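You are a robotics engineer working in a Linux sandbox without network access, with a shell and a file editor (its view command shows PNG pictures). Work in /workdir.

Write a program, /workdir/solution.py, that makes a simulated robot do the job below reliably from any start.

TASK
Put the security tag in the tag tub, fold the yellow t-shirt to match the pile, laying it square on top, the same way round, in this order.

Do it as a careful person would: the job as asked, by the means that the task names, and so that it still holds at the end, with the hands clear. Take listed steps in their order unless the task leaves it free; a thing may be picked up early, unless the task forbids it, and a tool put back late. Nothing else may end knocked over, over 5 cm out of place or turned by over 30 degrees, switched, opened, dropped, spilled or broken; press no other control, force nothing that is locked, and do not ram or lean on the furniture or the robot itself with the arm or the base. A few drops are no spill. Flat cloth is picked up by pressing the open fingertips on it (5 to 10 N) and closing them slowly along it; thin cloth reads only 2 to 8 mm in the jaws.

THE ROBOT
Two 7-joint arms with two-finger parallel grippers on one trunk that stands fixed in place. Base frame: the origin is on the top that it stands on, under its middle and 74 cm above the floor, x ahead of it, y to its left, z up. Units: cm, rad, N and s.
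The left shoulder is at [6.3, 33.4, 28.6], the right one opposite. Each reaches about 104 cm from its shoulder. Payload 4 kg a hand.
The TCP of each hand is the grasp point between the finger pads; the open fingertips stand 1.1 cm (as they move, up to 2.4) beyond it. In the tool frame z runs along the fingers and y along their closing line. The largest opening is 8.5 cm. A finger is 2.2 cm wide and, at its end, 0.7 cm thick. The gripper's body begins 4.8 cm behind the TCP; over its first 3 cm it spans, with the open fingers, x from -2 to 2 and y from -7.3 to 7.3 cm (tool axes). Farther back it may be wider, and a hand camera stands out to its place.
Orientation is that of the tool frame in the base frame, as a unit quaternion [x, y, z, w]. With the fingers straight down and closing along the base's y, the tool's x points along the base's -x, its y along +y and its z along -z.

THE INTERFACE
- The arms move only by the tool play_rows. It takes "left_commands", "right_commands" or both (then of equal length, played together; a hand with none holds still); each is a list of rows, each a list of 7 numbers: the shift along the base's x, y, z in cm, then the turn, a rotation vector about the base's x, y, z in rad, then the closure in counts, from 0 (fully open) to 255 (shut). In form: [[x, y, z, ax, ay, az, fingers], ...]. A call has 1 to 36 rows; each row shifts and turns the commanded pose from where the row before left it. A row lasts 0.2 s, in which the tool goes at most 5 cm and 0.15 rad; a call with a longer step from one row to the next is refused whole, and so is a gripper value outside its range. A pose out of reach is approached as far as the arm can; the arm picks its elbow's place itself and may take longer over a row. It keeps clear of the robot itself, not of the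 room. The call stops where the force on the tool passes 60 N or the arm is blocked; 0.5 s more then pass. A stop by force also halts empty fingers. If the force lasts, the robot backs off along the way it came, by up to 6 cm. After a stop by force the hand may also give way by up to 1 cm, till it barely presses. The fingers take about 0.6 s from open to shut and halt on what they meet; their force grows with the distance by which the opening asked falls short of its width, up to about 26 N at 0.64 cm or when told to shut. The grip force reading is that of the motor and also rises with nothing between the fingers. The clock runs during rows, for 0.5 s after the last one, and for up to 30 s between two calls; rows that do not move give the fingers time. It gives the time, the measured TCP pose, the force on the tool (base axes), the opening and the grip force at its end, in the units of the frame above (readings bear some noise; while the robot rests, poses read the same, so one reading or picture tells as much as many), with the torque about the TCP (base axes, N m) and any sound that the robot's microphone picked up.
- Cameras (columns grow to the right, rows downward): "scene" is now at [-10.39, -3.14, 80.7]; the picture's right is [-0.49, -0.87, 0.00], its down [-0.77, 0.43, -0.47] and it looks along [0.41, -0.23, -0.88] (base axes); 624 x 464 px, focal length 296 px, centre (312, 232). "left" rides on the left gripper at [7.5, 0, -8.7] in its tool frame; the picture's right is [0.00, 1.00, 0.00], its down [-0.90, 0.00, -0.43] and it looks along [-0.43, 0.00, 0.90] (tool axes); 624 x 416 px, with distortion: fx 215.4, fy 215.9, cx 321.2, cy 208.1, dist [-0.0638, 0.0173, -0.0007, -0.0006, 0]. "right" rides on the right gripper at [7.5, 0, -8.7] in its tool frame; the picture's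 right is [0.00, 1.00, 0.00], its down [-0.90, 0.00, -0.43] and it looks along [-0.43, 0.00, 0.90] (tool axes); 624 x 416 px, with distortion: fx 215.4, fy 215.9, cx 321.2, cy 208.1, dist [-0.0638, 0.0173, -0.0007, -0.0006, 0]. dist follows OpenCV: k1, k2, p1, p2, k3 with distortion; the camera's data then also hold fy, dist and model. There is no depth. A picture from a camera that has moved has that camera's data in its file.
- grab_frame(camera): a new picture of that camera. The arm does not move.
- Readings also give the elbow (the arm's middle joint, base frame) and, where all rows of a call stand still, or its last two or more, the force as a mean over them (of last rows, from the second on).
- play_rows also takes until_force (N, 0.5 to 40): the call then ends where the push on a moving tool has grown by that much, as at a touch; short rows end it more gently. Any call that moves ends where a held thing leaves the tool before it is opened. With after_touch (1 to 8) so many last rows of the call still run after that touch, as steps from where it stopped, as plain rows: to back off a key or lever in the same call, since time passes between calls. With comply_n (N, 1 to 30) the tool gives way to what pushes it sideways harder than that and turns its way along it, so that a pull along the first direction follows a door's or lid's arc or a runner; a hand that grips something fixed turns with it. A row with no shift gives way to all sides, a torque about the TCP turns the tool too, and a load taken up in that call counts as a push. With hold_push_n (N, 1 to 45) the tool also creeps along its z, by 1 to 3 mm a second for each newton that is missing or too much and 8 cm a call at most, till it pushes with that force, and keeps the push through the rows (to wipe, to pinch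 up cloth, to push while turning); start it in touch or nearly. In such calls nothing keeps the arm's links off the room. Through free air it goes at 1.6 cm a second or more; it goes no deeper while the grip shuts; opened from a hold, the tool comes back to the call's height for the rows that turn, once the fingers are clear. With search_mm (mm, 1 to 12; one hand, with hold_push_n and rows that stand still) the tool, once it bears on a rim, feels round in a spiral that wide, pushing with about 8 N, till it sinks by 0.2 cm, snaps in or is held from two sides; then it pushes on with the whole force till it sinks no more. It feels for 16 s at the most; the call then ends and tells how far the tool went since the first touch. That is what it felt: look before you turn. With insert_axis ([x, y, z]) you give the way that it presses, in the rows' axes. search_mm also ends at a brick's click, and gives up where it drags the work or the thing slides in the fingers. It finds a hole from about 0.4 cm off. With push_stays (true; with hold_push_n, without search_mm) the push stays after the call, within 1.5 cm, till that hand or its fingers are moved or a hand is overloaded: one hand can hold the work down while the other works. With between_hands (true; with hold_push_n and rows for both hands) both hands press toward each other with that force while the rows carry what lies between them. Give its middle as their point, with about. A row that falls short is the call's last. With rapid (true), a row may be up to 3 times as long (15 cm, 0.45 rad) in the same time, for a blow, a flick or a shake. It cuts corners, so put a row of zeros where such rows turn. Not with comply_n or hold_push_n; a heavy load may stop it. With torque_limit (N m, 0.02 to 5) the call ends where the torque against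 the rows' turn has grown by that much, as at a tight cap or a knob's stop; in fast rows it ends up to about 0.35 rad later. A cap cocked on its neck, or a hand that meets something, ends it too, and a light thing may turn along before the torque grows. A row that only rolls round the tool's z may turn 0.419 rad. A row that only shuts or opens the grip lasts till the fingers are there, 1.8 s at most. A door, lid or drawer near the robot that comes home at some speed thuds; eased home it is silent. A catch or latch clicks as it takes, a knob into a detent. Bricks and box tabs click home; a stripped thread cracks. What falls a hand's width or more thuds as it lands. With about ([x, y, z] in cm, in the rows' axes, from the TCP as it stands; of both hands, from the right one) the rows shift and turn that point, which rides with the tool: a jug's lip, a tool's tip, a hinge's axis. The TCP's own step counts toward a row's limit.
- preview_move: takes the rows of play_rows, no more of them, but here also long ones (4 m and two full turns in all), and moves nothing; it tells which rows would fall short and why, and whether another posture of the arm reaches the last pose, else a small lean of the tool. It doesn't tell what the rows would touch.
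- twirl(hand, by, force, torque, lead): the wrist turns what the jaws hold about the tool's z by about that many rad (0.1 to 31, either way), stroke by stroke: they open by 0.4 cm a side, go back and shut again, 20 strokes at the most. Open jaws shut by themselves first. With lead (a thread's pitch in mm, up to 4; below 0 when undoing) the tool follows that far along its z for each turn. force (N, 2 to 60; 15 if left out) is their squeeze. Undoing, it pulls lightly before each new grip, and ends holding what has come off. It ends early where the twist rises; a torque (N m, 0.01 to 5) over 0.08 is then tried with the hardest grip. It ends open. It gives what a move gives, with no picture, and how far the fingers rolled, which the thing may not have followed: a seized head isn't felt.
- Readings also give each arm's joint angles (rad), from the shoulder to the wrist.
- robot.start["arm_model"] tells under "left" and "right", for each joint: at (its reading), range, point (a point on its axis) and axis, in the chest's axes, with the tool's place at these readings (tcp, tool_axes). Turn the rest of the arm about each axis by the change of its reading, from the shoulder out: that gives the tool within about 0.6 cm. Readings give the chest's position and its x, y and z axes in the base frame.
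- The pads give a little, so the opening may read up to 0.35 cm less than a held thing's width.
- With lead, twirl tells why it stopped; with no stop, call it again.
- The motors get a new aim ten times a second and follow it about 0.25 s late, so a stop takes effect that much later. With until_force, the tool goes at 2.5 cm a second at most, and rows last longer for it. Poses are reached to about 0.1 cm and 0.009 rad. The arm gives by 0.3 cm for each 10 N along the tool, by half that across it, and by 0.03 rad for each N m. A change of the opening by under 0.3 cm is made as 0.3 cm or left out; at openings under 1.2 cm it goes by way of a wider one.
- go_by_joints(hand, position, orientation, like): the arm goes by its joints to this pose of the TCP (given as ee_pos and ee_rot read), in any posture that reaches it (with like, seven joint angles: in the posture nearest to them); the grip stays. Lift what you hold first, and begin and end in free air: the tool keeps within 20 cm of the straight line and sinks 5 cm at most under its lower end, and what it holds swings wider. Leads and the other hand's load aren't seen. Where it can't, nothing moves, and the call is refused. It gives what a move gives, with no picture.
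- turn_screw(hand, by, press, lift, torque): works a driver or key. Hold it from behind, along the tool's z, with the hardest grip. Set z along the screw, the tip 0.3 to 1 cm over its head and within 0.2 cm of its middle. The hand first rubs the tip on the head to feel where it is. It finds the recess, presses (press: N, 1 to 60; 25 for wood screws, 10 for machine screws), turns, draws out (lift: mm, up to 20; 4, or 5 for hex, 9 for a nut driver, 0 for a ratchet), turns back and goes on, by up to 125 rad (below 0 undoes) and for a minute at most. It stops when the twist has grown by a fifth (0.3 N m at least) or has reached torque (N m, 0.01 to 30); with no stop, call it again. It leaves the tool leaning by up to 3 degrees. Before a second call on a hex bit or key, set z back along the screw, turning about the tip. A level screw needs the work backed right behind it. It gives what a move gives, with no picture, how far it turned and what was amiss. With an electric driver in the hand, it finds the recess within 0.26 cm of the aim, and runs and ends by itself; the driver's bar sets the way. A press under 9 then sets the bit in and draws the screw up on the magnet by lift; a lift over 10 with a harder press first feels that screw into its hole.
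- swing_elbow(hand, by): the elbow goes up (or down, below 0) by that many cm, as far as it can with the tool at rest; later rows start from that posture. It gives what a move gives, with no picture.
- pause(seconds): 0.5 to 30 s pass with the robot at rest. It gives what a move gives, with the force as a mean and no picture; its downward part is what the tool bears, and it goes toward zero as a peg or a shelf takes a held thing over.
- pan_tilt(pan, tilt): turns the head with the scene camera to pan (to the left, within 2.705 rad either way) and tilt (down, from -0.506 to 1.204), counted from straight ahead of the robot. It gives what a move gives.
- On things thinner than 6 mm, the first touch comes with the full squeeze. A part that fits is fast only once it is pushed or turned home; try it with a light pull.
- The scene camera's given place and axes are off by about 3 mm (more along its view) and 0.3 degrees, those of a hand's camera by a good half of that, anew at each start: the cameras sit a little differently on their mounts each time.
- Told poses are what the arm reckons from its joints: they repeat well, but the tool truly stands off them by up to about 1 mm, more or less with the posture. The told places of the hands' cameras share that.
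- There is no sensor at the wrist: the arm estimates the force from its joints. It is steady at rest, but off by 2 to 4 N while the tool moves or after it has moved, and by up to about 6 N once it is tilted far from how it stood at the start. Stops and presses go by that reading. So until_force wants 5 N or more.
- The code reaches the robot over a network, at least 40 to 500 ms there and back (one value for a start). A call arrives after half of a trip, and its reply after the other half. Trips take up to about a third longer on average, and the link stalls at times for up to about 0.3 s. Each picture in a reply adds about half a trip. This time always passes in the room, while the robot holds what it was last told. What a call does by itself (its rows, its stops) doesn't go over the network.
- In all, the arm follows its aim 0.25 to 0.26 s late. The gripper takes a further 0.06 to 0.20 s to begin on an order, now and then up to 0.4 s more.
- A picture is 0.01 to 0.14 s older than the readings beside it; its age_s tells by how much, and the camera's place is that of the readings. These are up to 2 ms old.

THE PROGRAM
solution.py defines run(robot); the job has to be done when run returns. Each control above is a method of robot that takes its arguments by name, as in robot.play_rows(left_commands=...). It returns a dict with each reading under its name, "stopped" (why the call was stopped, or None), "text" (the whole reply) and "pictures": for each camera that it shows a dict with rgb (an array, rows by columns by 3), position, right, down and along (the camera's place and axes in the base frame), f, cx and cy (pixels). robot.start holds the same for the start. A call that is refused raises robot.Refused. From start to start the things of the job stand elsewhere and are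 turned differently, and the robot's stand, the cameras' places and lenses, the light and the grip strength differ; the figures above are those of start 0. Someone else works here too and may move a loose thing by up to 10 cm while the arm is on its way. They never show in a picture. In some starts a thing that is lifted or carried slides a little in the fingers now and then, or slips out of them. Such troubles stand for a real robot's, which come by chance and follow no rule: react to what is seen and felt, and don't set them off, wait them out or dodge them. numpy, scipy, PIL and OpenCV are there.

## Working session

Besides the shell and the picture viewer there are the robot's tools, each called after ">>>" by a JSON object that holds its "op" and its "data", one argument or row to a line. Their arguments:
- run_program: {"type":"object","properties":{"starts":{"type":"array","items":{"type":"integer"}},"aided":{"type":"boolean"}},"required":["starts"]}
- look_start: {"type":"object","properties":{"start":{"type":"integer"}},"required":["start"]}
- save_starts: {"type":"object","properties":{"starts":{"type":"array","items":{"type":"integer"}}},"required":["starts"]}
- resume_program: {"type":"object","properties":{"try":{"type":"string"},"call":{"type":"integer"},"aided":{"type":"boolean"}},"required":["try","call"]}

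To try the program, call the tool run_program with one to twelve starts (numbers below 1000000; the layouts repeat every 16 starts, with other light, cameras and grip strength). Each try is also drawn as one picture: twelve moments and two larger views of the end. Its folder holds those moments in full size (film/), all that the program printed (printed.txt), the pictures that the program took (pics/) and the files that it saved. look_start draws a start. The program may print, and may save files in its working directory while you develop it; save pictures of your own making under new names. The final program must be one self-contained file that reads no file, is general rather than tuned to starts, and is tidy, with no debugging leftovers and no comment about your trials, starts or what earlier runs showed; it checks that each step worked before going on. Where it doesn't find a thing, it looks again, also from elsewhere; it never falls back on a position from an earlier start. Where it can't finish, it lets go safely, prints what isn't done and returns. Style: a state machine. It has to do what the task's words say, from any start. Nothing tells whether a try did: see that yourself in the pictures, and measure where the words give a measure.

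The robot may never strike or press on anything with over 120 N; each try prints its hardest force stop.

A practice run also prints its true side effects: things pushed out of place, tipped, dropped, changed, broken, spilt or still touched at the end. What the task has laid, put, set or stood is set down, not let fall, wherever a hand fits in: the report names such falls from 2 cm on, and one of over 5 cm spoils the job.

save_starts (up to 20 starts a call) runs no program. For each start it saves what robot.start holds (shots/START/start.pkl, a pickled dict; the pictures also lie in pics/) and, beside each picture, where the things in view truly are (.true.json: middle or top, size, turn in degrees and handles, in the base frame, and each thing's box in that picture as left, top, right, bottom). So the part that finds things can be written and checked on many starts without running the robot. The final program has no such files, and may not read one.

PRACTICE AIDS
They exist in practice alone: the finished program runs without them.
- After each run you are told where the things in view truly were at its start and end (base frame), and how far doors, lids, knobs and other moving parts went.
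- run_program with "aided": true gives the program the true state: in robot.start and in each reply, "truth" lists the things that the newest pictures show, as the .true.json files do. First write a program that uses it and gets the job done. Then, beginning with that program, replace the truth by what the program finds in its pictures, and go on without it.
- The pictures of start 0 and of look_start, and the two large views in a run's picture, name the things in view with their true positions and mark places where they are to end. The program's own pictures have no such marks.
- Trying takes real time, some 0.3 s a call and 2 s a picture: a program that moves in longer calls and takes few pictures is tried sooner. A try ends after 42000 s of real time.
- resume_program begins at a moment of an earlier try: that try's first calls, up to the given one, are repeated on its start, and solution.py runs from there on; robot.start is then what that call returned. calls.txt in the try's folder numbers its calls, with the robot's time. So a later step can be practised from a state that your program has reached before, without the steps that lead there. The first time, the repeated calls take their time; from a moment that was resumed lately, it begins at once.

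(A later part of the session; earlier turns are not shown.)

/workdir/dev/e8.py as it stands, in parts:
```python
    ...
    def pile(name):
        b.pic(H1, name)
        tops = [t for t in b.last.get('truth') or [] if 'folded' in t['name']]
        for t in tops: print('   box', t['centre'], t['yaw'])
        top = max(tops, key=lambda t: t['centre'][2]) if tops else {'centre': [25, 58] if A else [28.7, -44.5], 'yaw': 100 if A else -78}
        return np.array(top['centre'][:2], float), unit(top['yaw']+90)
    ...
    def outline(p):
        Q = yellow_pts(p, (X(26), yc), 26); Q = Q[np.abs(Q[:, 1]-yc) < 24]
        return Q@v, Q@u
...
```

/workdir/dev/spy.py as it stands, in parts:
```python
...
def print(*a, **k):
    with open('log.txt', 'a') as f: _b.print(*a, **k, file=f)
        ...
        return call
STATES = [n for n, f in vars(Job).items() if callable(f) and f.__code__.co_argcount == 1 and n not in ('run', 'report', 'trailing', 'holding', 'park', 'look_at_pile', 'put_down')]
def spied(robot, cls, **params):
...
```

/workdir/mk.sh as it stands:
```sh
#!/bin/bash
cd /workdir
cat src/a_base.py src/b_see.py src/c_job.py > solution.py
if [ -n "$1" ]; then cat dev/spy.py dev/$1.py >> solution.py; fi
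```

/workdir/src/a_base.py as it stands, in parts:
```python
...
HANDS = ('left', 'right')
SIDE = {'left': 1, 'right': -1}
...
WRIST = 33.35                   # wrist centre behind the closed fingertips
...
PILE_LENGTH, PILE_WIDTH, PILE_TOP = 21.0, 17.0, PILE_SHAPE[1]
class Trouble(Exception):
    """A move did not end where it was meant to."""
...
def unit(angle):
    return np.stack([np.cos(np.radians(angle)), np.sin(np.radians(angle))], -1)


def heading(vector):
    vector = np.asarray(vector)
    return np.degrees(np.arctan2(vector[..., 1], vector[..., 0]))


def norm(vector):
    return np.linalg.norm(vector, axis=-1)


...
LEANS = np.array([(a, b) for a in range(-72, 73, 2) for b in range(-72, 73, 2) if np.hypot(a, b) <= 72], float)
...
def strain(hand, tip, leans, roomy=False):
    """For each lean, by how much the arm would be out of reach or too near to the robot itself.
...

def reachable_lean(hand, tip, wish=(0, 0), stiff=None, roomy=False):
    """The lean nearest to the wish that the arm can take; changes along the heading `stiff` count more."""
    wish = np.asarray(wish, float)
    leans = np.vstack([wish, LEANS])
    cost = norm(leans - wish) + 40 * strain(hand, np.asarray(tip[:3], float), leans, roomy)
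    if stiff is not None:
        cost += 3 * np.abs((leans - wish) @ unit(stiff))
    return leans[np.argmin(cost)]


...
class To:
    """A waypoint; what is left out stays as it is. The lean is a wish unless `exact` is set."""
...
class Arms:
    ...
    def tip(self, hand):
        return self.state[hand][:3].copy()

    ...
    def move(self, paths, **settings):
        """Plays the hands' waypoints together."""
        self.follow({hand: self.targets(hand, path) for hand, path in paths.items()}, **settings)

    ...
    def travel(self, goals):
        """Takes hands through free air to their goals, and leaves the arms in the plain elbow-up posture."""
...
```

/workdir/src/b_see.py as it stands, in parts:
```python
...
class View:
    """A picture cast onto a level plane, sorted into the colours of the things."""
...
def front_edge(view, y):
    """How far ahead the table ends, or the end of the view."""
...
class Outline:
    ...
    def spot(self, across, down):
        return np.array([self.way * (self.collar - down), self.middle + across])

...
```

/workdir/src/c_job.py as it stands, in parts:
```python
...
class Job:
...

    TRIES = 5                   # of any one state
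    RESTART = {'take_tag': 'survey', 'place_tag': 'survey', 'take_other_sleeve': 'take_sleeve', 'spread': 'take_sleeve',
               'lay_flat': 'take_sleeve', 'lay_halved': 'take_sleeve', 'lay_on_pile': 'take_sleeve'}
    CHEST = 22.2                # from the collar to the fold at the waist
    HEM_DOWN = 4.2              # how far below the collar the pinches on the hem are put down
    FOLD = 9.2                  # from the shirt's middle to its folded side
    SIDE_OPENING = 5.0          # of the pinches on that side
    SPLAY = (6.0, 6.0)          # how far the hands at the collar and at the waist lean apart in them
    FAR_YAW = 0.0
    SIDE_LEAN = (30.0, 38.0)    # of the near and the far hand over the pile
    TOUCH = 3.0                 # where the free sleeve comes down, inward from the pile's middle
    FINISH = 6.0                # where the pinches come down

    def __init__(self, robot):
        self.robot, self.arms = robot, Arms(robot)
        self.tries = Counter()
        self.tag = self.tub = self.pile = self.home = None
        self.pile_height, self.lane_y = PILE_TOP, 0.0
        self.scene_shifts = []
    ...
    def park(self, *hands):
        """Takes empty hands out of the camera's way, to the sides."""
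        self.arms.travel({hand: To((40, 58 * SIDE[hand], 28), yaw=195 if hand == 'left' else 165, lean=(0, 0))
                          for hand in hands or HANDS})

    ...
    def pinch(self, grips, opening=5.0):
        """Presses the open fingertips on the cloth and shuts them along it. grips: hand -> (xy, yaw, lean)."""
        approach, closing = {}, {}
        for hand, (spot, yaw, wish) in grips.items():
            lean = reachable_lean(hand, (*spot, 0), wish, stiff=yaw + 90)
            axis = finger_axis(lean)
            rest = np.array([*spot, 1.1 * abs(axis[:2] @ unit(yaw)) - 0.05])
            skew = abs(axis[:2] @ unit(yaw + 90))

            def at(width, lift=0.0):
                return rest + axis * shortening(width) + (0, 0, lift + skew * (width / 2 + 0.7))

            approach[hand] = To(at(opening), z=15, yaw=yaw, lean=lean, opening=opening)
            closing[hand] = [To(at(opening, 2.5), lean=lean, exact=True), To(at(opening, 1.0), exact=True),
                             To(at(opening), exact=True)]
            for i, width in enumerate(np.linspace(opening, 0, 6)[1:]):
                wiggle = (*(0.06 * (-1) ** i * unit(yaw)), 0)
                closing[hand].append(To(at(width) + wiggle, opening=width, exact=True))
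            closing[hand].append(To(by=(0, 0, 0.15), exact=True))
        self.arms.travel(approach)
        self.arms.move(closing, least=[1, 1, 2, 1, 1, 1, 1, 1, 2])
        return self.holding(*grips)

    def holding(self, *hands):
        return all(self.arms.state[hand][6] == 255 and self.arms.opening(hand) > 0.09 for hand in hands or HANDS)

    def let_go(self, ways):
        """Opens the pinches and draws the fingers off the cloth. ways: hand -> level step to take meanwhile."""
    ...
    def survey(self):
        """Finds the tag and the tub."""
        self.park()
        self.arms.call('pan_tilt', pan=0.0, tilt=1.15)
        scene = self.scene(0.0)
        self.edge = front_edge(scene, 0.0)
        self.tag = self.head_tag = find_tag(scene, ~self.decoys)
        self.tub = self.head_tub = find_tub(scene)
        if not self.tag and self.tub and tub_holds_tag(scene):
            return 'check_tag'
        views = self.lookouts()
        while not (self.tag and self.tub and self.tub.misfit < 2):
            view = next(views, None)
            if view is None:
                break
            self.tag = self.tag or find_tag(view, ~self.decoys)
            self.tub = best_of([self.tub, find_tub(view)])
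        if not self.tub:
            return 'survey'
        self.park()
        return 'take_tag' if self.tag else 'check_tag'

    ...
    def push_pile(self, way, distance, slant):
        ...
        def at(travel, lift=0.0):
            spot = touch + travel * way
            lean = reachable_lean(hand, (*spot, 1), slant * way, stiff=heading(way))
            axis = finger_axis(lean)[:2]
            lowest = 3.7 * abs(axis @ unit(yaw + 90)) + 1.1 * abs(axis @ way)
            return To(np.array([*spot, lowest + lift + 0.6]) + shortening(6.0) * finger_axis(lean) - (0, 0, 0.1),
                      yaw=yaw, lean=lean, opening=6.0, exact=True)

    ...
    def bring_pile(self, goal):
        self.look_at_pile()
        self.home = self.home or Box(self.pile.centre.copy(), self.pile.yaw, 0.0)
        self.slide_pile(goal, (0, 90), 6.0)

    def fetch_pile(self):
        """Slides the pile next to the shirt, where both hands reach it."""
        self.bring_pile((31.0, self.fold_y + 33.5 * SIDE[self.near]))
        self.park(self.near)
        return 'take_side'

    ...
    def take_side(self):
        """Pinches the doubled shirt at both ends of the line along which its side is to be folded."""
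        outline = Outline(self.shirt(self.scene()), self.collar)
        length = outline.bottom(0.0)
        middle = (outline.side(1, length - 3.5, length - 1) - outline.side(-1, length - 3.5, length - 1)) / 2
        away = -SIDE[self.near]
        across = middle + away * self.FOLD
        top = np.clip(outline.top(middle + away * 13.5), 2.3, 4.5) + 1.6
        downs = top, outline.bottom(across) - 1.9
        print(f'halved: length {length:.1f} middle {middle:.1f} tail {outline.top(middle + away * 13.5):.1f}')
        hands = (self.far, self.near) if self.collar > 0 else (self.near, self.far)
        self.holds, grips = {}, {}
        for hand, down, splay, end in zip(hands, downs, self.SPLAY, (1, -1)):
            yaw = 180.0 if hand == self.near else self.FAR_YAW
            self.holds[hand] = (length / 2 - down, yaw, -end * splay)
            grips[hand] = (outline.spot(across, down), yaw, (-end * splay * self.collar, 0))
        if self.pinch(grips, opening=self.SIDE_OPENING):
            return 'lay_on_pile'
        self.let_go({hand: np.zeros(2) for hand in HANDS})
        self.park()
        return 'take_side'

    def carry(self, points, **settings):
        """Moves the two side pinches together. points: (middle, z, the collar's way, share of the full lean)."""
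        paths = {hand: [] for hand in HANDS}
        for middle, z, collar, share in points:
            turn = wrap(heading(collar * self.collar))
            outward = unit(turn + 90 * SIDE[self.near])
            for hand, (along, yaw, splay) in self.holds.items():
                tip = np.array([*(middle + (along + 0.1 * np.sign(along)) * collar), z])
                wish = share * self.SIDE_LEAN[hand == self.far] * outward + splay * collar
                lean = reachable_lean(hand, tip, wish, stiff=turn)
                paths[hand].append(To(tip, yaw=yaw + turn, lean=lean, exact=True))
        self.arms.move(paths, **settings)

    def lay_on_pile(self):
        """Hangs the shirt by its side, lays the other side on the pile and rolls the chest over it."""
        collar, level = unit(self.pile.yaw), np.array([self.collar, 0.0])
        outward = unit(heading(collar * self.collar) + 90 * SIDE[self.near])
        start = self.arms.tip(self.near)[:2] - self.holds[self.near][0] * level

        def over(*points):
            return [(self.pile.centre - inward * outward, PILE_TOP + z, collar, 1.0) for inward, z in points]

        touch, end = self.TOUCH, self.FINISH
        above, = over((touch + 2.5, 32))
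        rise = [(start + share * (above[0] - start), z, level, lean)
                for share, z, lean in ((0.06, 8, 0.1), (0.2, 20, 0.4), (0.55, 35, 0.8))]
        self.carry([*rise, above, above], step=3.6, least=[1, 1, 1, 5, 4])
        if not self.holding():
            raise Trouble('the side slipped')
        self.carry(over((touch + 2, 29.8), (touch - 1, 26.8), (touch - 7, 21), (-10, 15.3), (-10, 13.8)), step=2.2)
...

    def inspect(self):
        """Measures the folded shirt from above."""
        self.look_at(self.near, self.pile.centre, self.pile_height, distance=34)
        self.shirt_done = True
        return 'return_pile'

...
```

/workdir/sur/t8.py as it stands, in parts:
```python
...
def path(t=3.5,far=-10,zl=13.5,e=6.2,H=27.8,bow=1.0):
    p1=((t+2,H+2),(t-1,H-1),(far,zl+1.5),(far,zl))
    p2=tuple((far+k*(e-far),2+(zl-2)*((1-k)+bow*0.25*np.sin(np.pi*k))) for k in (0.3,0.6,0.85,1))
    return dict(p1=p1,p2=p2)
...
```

View /workdir/v/m.png

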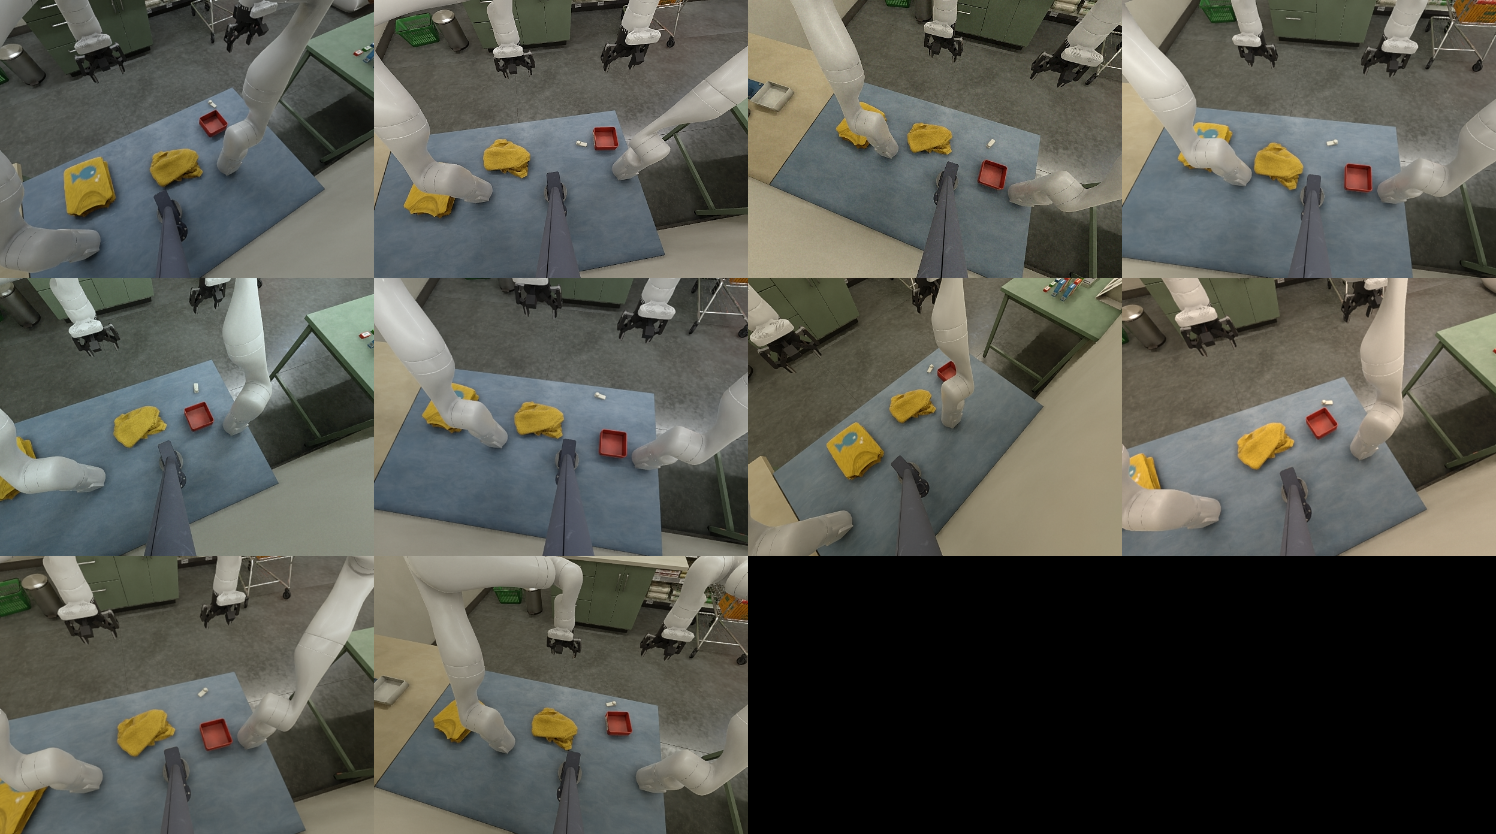

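```bash
cd /workdir; python - <<'EOF'
import re
p='src/a_base.py'; s=open(p).read()
s=s.replace('''def reachable_lean(hand, tip, wish=(0, 0), stiff=None, roomy=False):
    """The lean nearest to the wish that the arm can take; changes along the heading `stiff` count more."""
    wish = np.asarray(wish, float)
    leans = np.vstack([wish, LEANS])
    cost = norm(leans - wish) + 40 * strain(hand, np.asarray(tip[:3], float), leans, roomy)
''','''def reachable_lean(hand, tips, wish=(0, 0), stiff=None, roomy=False):
    """The lean nearest to the wish that suits one place or several; changes along the heading `stiff` count more."""
    wish = np.asarray(wish, float)
    leans = np.vstack([wish, LEANS])
    worst = np.max([strain(hand, tip[:3], leans, roomy) for tip in np.atleast_2d(tips)], axis=0)
    cost = norm(leans - wish) + 40 * worst
''')
open(p,'w').write(s)
p='src/c_job.py'; s=open(p).read()
s=s.replace('''    SPLAY = (6.0, 6.0)          # how far the hands at the collar and at the waist lean apart in them
    FAR_YAW = 0.0
    SIDE_LEAN = (30.0, 38.0)    # of the near and the far hand over the pile
''','''    SPLAY = 8.0                 # how far each hand leans away from the other in them
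    FAR_YAW = 0.0
    SIDE_LEAN = (0.0, 42.0)     # of the near and the far hand over the pile
''')
s=s.replace('''        self.arms.travel(approach)
        self.arms.move(closing''','''        if np.ptp([grip[0] for grip in grips.values()], axis=0).max() > 22:
            self.arms.travel(approach)
        else:
            for hand in grips:
                self.arms.travel({hand: approach[hand]})
        self.arms.move(closing''')
s=s.replace('''        self.edge = front_edge(scene, 0.0)
''','''        self.edge = front_edge(scene, 0.0)
        self.wall = self.edge if self.edge > 52 else 90.0
''')
s=s.replace('''            spot = touch + travel * way
            lean = reachable_lean(hand, (*spot, 1), slant * way, stiff=heading(way))
''','''            spot = touch + travel * way
            room = np.degrees(np.arcsin(np.clip((self.wall - 6.5 - spot[0]) / WRIST, 0, 1))) if way[0] < -0.5 else 90
            lean = reachable_lean(hand, (*spot, 1), min(slant, room) * way, stiff=heading(way))
''')
s=s.replace('''        self.bring_pile((31.0, self.fold_y + 33.5 * SIDE[self.near]))
''','''        beside_arm = abs(self.pile.centre[1]) > 46
        x = min(self.edge - 6.5, self.wall - 28.0, 33.0) if beside_arm else self.pile.centre[0]
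        self.bring_pile((x, self.fold_y + 32.5 * SIDE[self.near]))
''')
a=s.index("        hands = (self.far, self.near) if self.collar > 0"); b=s.index("    def inspect(self):")
s=s[:a]+'''        self.holds, grips = {}, {}
        for hand, yaw, way in ((self.near, 180.0, 1), (self.far, self.FAR_YAW, -1)):
            down = downs[int(way * self.collar > 0)]
            self.holds[hand] = (length / 2 - down, yaw)
            grips[hand] = (outline.spot(across, down), yaw, (way * self.SPLAY, 0))
        if self.pinch(grips, opening=self.SIDE_OPENING):
            return 'lay_on_pile'
        self.let_go({hand: np.zeros(2) for hand in HANDS})
        self.part_hands()
        return 'take_side'

    def part_hands(self):
        """Parks hands that stand close together, one after the other."""
        self.arms.move({self.near: [To(by=(-1, 0, 7), exact=True)], self.far: [To(by=(3, 0, 7), exact=True)]})
        self.park(self.far)
        self.park(self.near)

    def side_tip(self, hand, middle, z, collar):
        along = self.holds[hand][0]
        return np.array([*(middle + (along + 0.1 * np.sign(along)) * collar), z])

    def carry(self, points, leans, **settings):
        """Moves the two side pinches together. points: (middle, z, the collar's way, share of the new leans)."""
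        paths = {hand: [] for hand in HANDS}
        for middle, z, collar, share in points:
            for hand, (_, yaw) in self.holds.items():
                lean = self.arms.lean(hand) + share * (leans[hand] - self.arms.lean(hand))
                paths[hand].append(To(self.side_tip(hand, middle, z, collar), lean=lean,
                                      yaw=yaw + heading(collar * self.collar)))
        self.arms.move(paths, **settings)

    def lay_on_pile(self):
        """Hangs the shirt by its side, lays the other side on the pile and rolls the chest over it."""
        collar, level = unit(self.pile.yaw), np.array([self.collar, 0.0])
        outward = unit(heading(collar * self.collar) + 90 * SIDE[self.near])
        start = self.arms.tip(self.near)[:2] - self.holds[self.near][0] * level

        def over(*points):
            return [(self.pile.centre - inward * outward, PILE_TOP + z, collar, 1.0) for inward, z in points]

        touch, end = self.TOUCH, self.FINISH
        above, = over((touch + 2.5, 32))
        landing = over((touch + 2, 29.8), (touch - 1, 26.8), (touch - 7, 21), (-10, 15.3), (-10, 13.8))
        rolling = over(*((-10 + share * (end + 10), z) for share, z in ((0.3, 11), (0.6, 7.6), (0.85, 4.2), (1, 2.2))))
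        leans = {hand: reachable_lean(hand, [self.side_tip(hand, *point[:3]) for point in landing + rolling],
                                      lean * outward) for hand, lean in zip((self.near, self.far), self.SIDE_LEAN)}
        rise = [(start + share * (above[0] - start), z, level, lean)
                for share, z, lean in ((0.06, 8, 0.05), (0.2, 20, 0.3), (0.55, 35, 0.75))]
        self.carry([*rise, above, above], leans, step=3.6, least=[1, 1, 1, 5, 4])
        if not self.holding():
            raise Trouble('the side slipped')
        self.carry(landing, leans, step=2.2)
        self.carry(rolling, leans, step=2.0)
        self.let_go({hand: 0.3 * np.sign(along) * collar for hand, (along, _) in self.holds.items()})
        self.pile_height = PILE_TOP + 2.6
        self.part_hands()
        return 'inspect'

'''+s[b:]
open(p,'w').write(s)
p='dev/spy.py'; s=open(p).read()
s=s.replace("'look_at_pile', 'put_down')","'look_at_pile', 'put_down', 'part_hands')")
open(p,'w').write(s)
EOF
./mk.sh d1; cd dev; time python mock.py 0 1 2 4 5 7 9 10 12 14 15 2>&1 | grep -E "=====|CRASH|Error|File|take_side|lay_on|return_pile|fetch" | sed -e 's/ q\[[^]]*\]//g' -e 's/F0 w[0-9.]* //g' -e 's/real=0 //' -e 's/survey.*fetch_pile//' | cut -c1-190
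```

```text
===== 0 t 146  take_side lay_on_pile inspect return_pile finish
   NOTE take_side CLEARANCE -0.4 YAW right 130 YAW right 140 YAW right 150 | #48 t=103.3   r [40.1,-11.3,15.0] 360 [-8,0] n26
   NOTE take_side CLEARANCE -0.4 YAW right 150 | #49 t=106.4   l [23.6,-11.3,0.3] 180 [8,0] n13 r [40.2,-11.3,0.3] 360 [-8,0] q[-0.1,0.1,0.6,1.
   NOTE lay_on_pile CLEARANCE -1.6 YAW right 130 YAW right 140 YAW right 150 | #50 t=111.5   l [19.2,27.3,38.3] 174 [-14,8] n23 r [35.7,25.6,38.3] 354 [4,42] q[-0.1,0.1,0.6,
   NOTE lay_on_pile CLEARANCE 1.2 | #51 t=114.6   l [20.8,42.7,20.1] 174 [-14,8] n13 r [37.3,41.0,20.1] 354 [4,42] q[-0.1,0.1,0.6,1
   NOTE lay_on_pile CLEARANCE 1.2 | #52 t=117.3   l [19.1,26.8,8.5] 174 [-14,8] n11 r [35.6,25.1,8.5] 354 [4,42] q[-0.1,0.1,0.6,1.
   NOTE lay_on_pile CLEARANCE 1.3 | #53 t=119.2   l [19.7,26.1,17.4] 174 [-14,8] n7 r [35.9,21.5,16.2] 354 [4,42] q[-0.1,0.1,0.6,1.6,-
===== 1 t 181  take_side lay_on_pile inspect return_pile finish
   NOTE take_side CLEARANCE -0.4 YAW right 130 YAW right 140 YAW right 150 | #58 t=122.1   r [36.9,-8.7,15.0] 360 [-8,0] n27
   NOTE take_side CLEARANCE -0.4 YAW right 150 | #59 t=125.2   l [20.4,-8.7,0.3] 180 [8,0] n13 r [37.0,-8.7,0.3] 360 [-8,0] q[2.0,-0.6,1.2,1.7,
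   NOTE lay_on_pile CLEARANCE -1.3 YAW right 130 YAW right 140 YAW right 150 | #60 t=130.3   l [24.6,29.4,38.3] 166 [-8,0] n23 r [40.7,25.4,38.3] 346 [10,41] q[2.0,-0.6,1.2,1
===== 2 t 166  take_side lay_on_pile inspect return_pile finish
   NOTE take_side CLEARANCE -0.4 YAW left -130 YAW left -140 YAW left -150 | #54 t=120.2   l [44.3,9.9,15.0] 360 [-8,0] n26
   NOTE take_side CLEARANCE -0.4 YAW left -150 | #55 t=123.3   l [44.4,9.9,0.3] 360 [-8,0] n13 r [27.8,9.9,0.3] 180 [8,0] q[0.8,0.4,-0.0,1.3,0.0
   NOTE lay_on_pile CLEARANCE -0.4 YAW left -150 | #56 t=128.4   l [38.4,-28.2,38.3] 346 [-10,-41] n23 r [22.3,-24.2,38.3] 166 [-8,-2] q[0.8,0.4,-
   NOTE lay_on_pile YAW left -140 YAW left -150 | #57 t=131.5   l [34.7,-43.3,20.1] 346 [-10,-41] n13 r [18.6,-39.3,20.1] 166 [-8,-2] q[0.8,0.4,-
   NOTE lay_on_pile YAW left -140 YAW left -150 | #58 t=134.2   l [38.5,-27.7,8.5] 346 [-10,-41] n11 r [22.4,-23.7,8.5] 166 [-8,-2] q[0.8,0.4,-0.
   NOTE lay_on_pile YAW left -150 | #59 t=136.1   l [40.1,-24.5,16.2] 346 [-10,-41] n7 r [22.5,-23.4,17.5] 166 [-8,-2] q[0.8,0.4,-0.0,1
   NOTE lay_on_pile YAW left -150 | #60 t=137.0   l [43.1,-24.5,23.2] 346 [-10,-41] n2 r [21.5,-23.4,24.5] 166 [-8,-2] q[0.8,0.4,-0.0,1
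   NOTE lay_on_pile YAW left -130 YAW left -140 YAW left -150 | #61 t=143.7   l [40.0,58.0,28.0] 195 [0,0] n31
===== 4 t 185  take_side lay_on_pile inspect return_pile finish
   NOTE take_side CLEARANCE -0.4 YAW left -130 YAW left -140 | #59 t=127.8   l [44.3,2.3,15.0] 0 [-8,0] n27
   NOTE take_side CLEARANCE -0.4 YAW left -140 | #61 t=130.9   l [44.4,2.3,0.3] 0 [-8,0] n13 r [27.8,2.3,0.3] 180 [8,0] q[-0.1,0.4,-0.7,1.5,0.2,
   NOTE lay_on_pile CLEARANCE -1.2 YAW left -130 YAW left -140 | #62 t=135.8   l [37.1,-33.6,38.3] 2 [1,-42] n22 r [20.5,-34.2,38.3] 182 [-16,0] q[-0.1,0.4,-0.7
   NOTE lay_on_pile CLEARANCE 1.5 | #63 t=138.9   l [37.6,-49.1,20.1] 2 [1,-42] n13 r [21.1,-49.7,20.1] 182 [-16,0] q[-0.1,0.4,-0.7
   NOTE lay_on_pile CLEARANCE 1.5 | #64 t=141.6   l [37.1,-33.1,8.5] 2 [1,-42] n11 r [20.5,-33.7,8.5] 182 [-16,0] q[-0.1,0.4,-0.7,1
   NOTE lay_on_pile YAW left -130 | #66 t=144.4   l [40.7,-29.6,23.2] 2 [1,-42] n2 r [20.3,-33.8,24.4] 182 [-16,0] q[-0.1,0.4,-0.7,1.5,
===== 5 t 176  take_side lay_on_pile inspect return_pile finish
   NOTE take_side CLEARANCE -0.4 YAW right 130 YAW right 140 | #55 t=118.3   r [36.9,-2.3,15.0] 0 [-8,0] n24
   NOTE take_side CLEARANCE -0.4 YAW right 140 | #56 t=121.4   l [20.4,-2.3,0.3] 180 [8,0] n13 r [37.0,-2.3,0.3] 0 [-8,0] q[-0.6,0.4,-1.3,1.6,
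   NOTE lay_on_pile CLEARANCE -1.1 YAW right 130 YAW right 140 | #57 t=126.5   l [24.9,35.3,38.3] 170 [-8,0] n23 r [41.2,32.4,38.3] 350 [8,42] q[-0.6,0.4,-1.3,
===== 7 t 174  take_side lay_on_pile inspect return_pile finish
   NOTE take_side CLEARANCE -0.4 YAW right 130 YAW right 140 | #53 t=118.7   r [40.1,-2.3,15.0] 0 [-8,0] n24
   NOTE take_side CLEARANCE -0.4 YAW right 140 | #54 t=121.8   l [23.6,-2.3,0.3] 180 [8,0] n13 r [40.2,-2.3,0.3] 0 [-8,0] q[0.6,0.5,1.1,1.5,-0.
   NOTE lay_on_pile CLEARANCE -0.4 LEAN right 50 YAW right 140 | #55 t=126.9   l [27.1,32.4,38.3] 193 [-4,0] n23 r [43.3,36.1,38.3] 13 [-2,50] q[0.6,0.5,1.1,1.
   NOTE lay_on_pile LEAN right 50 YAW right 130 YAW right 140 | #56 t=130.0   l [23.6,47.5,20.1] 193 [-4,0] n13 r [39.8,51.2,20.1] 13 [-2,50] q[0.6,0.5,1.1,1.5
   NOTE lay_on_pile LEAN right 50 YAW right 130 YAW right 140 | #57 t=132.7   l [27.2,31.9,8.5] 193 [-4,0] n11 r [43.4,35.6,8.5] 13 [-2,50] q[0.6,0.5,1.1,1.5,
   NOTE lay_on_pile LEAN right 50 YAW right 140 YAW right 150 | #58 t=134.6   l [26.9,31.8,17.6] 193 [-4,0] n7 r [44.2,31.7,15.7] 13 [-2,50] q[0.6,0.5,1.1,1.5,-0.
   NOTE lay_on_pile LEAN right 50 YAW right 150 | #59 t=135.5   l [25.9,31.8,24.6] 193 [-4,0] n2 r [47.2,31.7,22.7] 13 [-2,50] q[0.6,0.5,1.1,1.5,-0.
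   NOTE lay_on_pile LEAN right 50 YAW right 130 YAW right 140 YAW right 150 | #60 t=142.4   r [40.0,-58.0,28.0] 165 [0,0] n32
===== 9 t 174  take_side lay_on_pile inspect return_pile finish
   NOTE take_side CLEARANCE -0.4 YAW left -130 YAW left -140 | #56 t=118.0   l [44.3,2.3,15.0] 360 [-8,0] n27
   NOTE take_side CLEARANCE -0.4 YAW left -140 | #58 t=121.1   l [44.4,2.3,0.3] 360 [-8,0] n13 r [27.8,2.3,0.3] 180 [8,0] q[0.4,0.2,-0.3,1.5,0.
   NOTE lay_on_pile CLEARANCE -1.5 YAW left -130 YAW left -140 | #59 t=126.2   l [35.2,-31.9,38.3] 18 [13,-40] n23 r [19.5,-37.0,38.3] 198 [-16,8] q[0.4,0.2,-0
===== 10 t 152  take_side lay_on_pile inspect return_pile finish
   NOTE take_side CLEARANCE -0.4 YAW right 130 YAW right 140 YAW right 150 | #48 t=105.9   r [40.1,-11.3,15.0] 0 [-8,0] n26
   NOTE take_side CLEARANCE -0.4 YAW right 150 | #49 t=109.0   l [23.6,-11.3,0.3] 180 [8,0] n13 r [40.2,-11.3,0.3] 0 [-8,0] q[-0.2,0.4,0.6,1.4,
   NOTE lay_on_pile CLEARANCE -1.6 YAW right 130 YAW right 140 YAW right 150 | #50 t=113.9   l [18.1,26.9,38.3] 177 [-16,8] n22 r [34.7,26.0,38.3] 357 [2,42] q[-0.2,0.4,0.6,
   NOTE lay_on_pile CLEARANCE 0.9 | #51 t=117.0   l [18.9,42.4,20.1] 177 [-16,8] n13 r [35.5,41.5,20.1] 357 [2,42] q[-0.2,0.4,0.6,1
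   NOTE lay_on_pile CLEARANCE 0.9 | #52 t=119.7   l [18.1,26.4,8.5] 177 [-16,8] n11 r [34.7,25.5,8.5] 357 [2,42] q[-0.2,0.4,0.6,1.
   NOTE lay_on_pile CLEARANCE 1.0 | #53 t=121.6   l [18.9,25.7,17.3] 177 [-16,8] n7 r [35.2,21.9,16.2] 357 [2,42] q[-0.2,0.4,0.6,1.4,-
   NOTE lay_on_pile YAW right 130 | #54 t=122.5   l [17.9,25.7,24.3] 177 [-16,8] n2 r [38.2,21.9,23.2] 357 [2,42] q[-0.2,0.4,0.6,1.4,-
===== 12 t 169  take_side lay_on_pile inspect return_pile finish
   NOTE take_side CLEARANCE -0.4 YAW right 130 YAW right 140 | #53 t=114.5   r [40.1,-2.3,15.0] 0 [-8,0] n24
   NOTE take_side CLEARANCE -0.4 YAW right 140 | #54 t=117.6   l [23.6,-2.3,0.3] 180 [8,0] n13 r [40.2,-2.3,0.3] 0 [-8,0] q[0.5,0.4,1.2,1.5,-0.
   NOTE lay_on_pile CLEARANCE -0.8 YAW right 130 YAW right 140 | #55 t=122.5   l [25.7,33.9,38.3] 180 [-6,0] n22 r [42.3,33.9,38.3] 0 [4,46] q[0.5,0.4,1.2,1.5,-
   NOTE lay_on_pile YAW right 130 | #56 t=125.6   l [25.7,49.4,20.1] 180 [-6,0] n13 r [42.3,49.4,20.1] 0 [4,46] q[0.5,0.4,1.2,1.5,-
   NOTE lay_on_pile YAW right 130 | #57 t=128.3   l [25.7,33.4,8.5] 180 [-6,0] n11 r [42.3,33.4,8.5] 0 [4,46] q[0.5,0.4,1.2,1.5,-0.
   NOTE lay_on_pile YAW right 130 | #58 t=130.2   l [25.6,33.4,17.6] 180 [-6,0] n7 r [42.7,29.6,16.0] 0 [4,46] q[0.5,0.4,1.2,1.5,-0.4,1
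   NOTE lay_on_pile YAW right 130 | #59 t=131.1   l [24.6,33.4,24.6] 180 [-6,0] n2 r [45.7,29.6,23.0] 0 [4,46] q[0.5,0.4,1.2,1.5,-0.4,1
   NOTE lay_on_pile YAW right 130 | #60 t=136.8   r [40.0,-58.0,28.0] 165 [0,0] n26
===== 14 t 146  take_side lay_on_pile inspect return_pile finish
   NOTE take_side CLEARANCE -0.4 YAW left -130 YAW left -140 YAW left -150 | #46 t=104.2   l [44.3,5.9,15.0] 0 [-8,0] n27
   NOTE take_side CLEARANCE -0.4 YAW left -150 | #47 t=107.3   l [44.4,5.9,0.3] 0 [-8,0] n13 r [27.8,5.9,0.3] 180 [8,0] q[0.6,0.3,-0.1,1.4,0.0,
   NOTE lay_on_pile CLEARANCE -1.4 YAW left -130 YAW left -140 YAW left -150 | #48 t=112.2   l [36.0,-30.3,38.3] 0 [0,-42] n22 r [19.4,-30.4,38.3] 180 [-16,-8] q[0.6,0.3,-0.
   NOTE lay_on_pile CLEARANCE 1.0 | #49 t=115.3   l [36.0,-45.8,20.1] 0 [0,-42] n13 r [19.4,-45.9,20.1] 180 [-16,-8] q[0.6,0.3,-0.
   NOTE lay_on_pile CLEARANCE 1.0 | #50 t=118.0   l [36.0,-29.8,8.5] 0 [0,-42] n11 r [19.4,-29.9,8.5] 180 [-16,-8] q[0.6,0.3,-0.1,
   NOTE lay_on_pile CLEARANCE 1.0 YAW left -130 | #51 t=119.9   l [36.7,-26.3,16.2] 0 [0,-42] n7 r [20.2,-29.1,17.3] 180 [-16,-8] q[0.6,0.3,-0.1,1.4
   NOTE lay_on_pile YAW left -130 | #52 t=120.8   l [39.7,-26.3,23.2] 0 [0,-42] n2 r [19.2,-29.1,24.3] 180 [-16,-8] q[0.6,0.3,-0.1,1.4
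   NOTE lay_on_pile YAW left -130 | #53 t=126.3   l [40.0,58.0,28.0] 195 [0,0] n25
===== 15 t 175  take_side lay_on_pile inspect return_pile finish
   NOTE take_side CLEARANCE -0.4 YAW right 130 YAW right 140 | #54 t=116.7   r [36.9,1.3,15.0] 360 [-8,0] n24
   NOTE take_side CLEARANCE -0.4 YAW right 140 | #55 t=119.8   l [20.4,1.3,0.3] 180 [8,0] n13 r [37.0,1.3,0.3] 360 [-8,0] q[-0.5,0.5,-1.1,1.5,0
   NOTE lay_on_pile CLEARANCE -0.7 LEAN right 50 YAW right 130 YAW right 140 | #56 t=124.7   l [25.7,37.5,38.3] 180 [-6,0] n22 r [42.3,37.5,38.3] 360 [6,52] q[-0.5,0.5,-1.1,1
   NOTE lay_on_pile LEAN right 50 | #57 t=127.8   l [25.7,53.0,20.1] 180 [-6,0] n13 r [42.3,53.0,20.1] 360 [6,52] q[-0.5,0.5,-1.1,1
   NOTE lay_on_pile LEAN right 50 | #58 t=130.5   l [25.7,37.0,8.5] 180 [-6,0] n11 r [42.3,37.0,8.5] 360 [6,52] q[-0.5,0.5,-1.1,1.5
   NOTE lay_on_pile LEAN right 50 YAW right 130 | #59 t=132.4   l [25.6,37.0,17.6] 180 [-6,0] n7 r [42.5,32.8,15.5] 360 [6,52] q[-0.5,0.5,-1.1,1.5,0.
   NOTE lay_on_pile LEAN right 50 YAW right 130 | #60 t=133.3   l [24.6,37.0,24.6] 180 [-6,0] n2 r [45.5,32.8,22.5] 360 [6,52] q[-0.5,0.5,-1.1,1.5,0.
   NOTE lay_on_pile LEAN right 50 YAW right 130 | #61 t=139.8   r [40.0,-58.0,28.0] 165 [0,0] n30
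real	0m23.783s
user	0m23.066s
sys	0m1.172s
```

```bash
cd /workdir; cat > /tmp/wall.py <<'EOF'
import sys, pickle, numpy as np, cv2
sys.path.insert(0,'/workdir'); import solution as S
ims=[]
for k in (2,3,4,9,11,14):
    p=pickle.load(open(f'shots/{k}/start.pkl','rb'))['pictures']['scene']
    e=S.front_edge(S.View(p),0); print(k,round(e,1))
    im=cv2.cvtColor(np.array(p['rgb']),cv2.COLOR_RGB2BGR).copy()
    for dx,col in ((0,(0,0,255)),(5,(0,255,0)),(10,(255,0,0))):
        for y in range(-200,200,6):
            r=np.array([e+dx,y,-74.])-p['position']; d=r@np.array(p['along'])
            if d>1: cv2.circle(im,(int(p['cx']+p['f']*(r@np.array(p['right']))/d),int(p['cy']+p['f']*(r@np.array(p['down']))/d)),0,col,-1)
    ims.append(cv2.resize(im[100:300,0:250],(500,400),interpolation=cv2.INTER_CUBIC))
cv2.imwrite('v/m.png',np.vstack([np.hstack(ims[:3]),np.hstack(ims[3:])]))
EOF
python /tmp/wall.py; grep -h -o "[lr] \[5[0-9]\.[0-9],[^]]*\] [0-9]* \[[^]]*\] F[0-9]*" runs/015_start{2,4,9,11}/log.txt | sort | tail -8; grep -h TEXT runs/015_start{2,4,9,11}/log.txt | cut -c1-160 | sort | uniq -c | sort -rn | head
```

```text
2 63.8
3 63.8
4 59.6
9 59.6
11 58.6
14 64.6
r [54.9,-23.2,2.0] 270 [20,0] F2
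r [54.9,-23.4,10.9] 270 [20,0] F1
r [55.0,-23.9,2.0] 270 [20,0] F2
r [55.0,-24.1,10.8] 270 [20,0] F3
r [55.0,-24.2,1.9] 270 [20,0] F3
r [55.0,-24.4,10.8] 270 [20,0] F2
r [55.1,-15.6,2.1] 270 [20,0] F3
r [55.1,-15.9,10.9] 270 [20,0] F3
      3       TEXT stopped in row 7 (left hand): the force on the tool changed by as much as was asked; the commanded pose now lies on the row's line, as far along as t
      1       TEXT stopped in row 5 (right hand): the force on the tool changed by as much as was asked; the commanded pose now lies on the row's line, as far along as 
      1       TEXT stopped in row 13 (left hand): the held thing left the tool; the commanded pose is now the measured one left joints allow a turn about the tool's z o
      1       TEXT None right joints allow a turn about the tool's z of: [6.283, -2.269]
      1       TEXT None right joints allow a turn about the tool's z of: [4.712, -3.142]
      1       TEXT None right joints allow a turn about the tool's z of: [4.538, -3.142]
      1       TEXT None right hand out of reach, approached as far as the arm can: row 9 (row 9: the arm would meet the other arm; short by 2.1 cm and 0.14 rad) | right
      1       TEXT None right hand out of reach, approached as far as the arm can: row 8 (row 8: joint 6 at its end (1 is at the shoulder); short by 2.6 cm and 0.07 rad
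      1       TEXT None right hand out of reach, approached as far as the arm can: row 3 (row 3: joint 6 at its end (1 is at the shoulder); short by 0.2 cm and 0.105 ra
      1       TEXT None right hand out of reach, approached as far as the arm can: row 29 (row 29: joint 6 at its end (1 is at the shoulder); short by 0.3 cm and 0.017 
```

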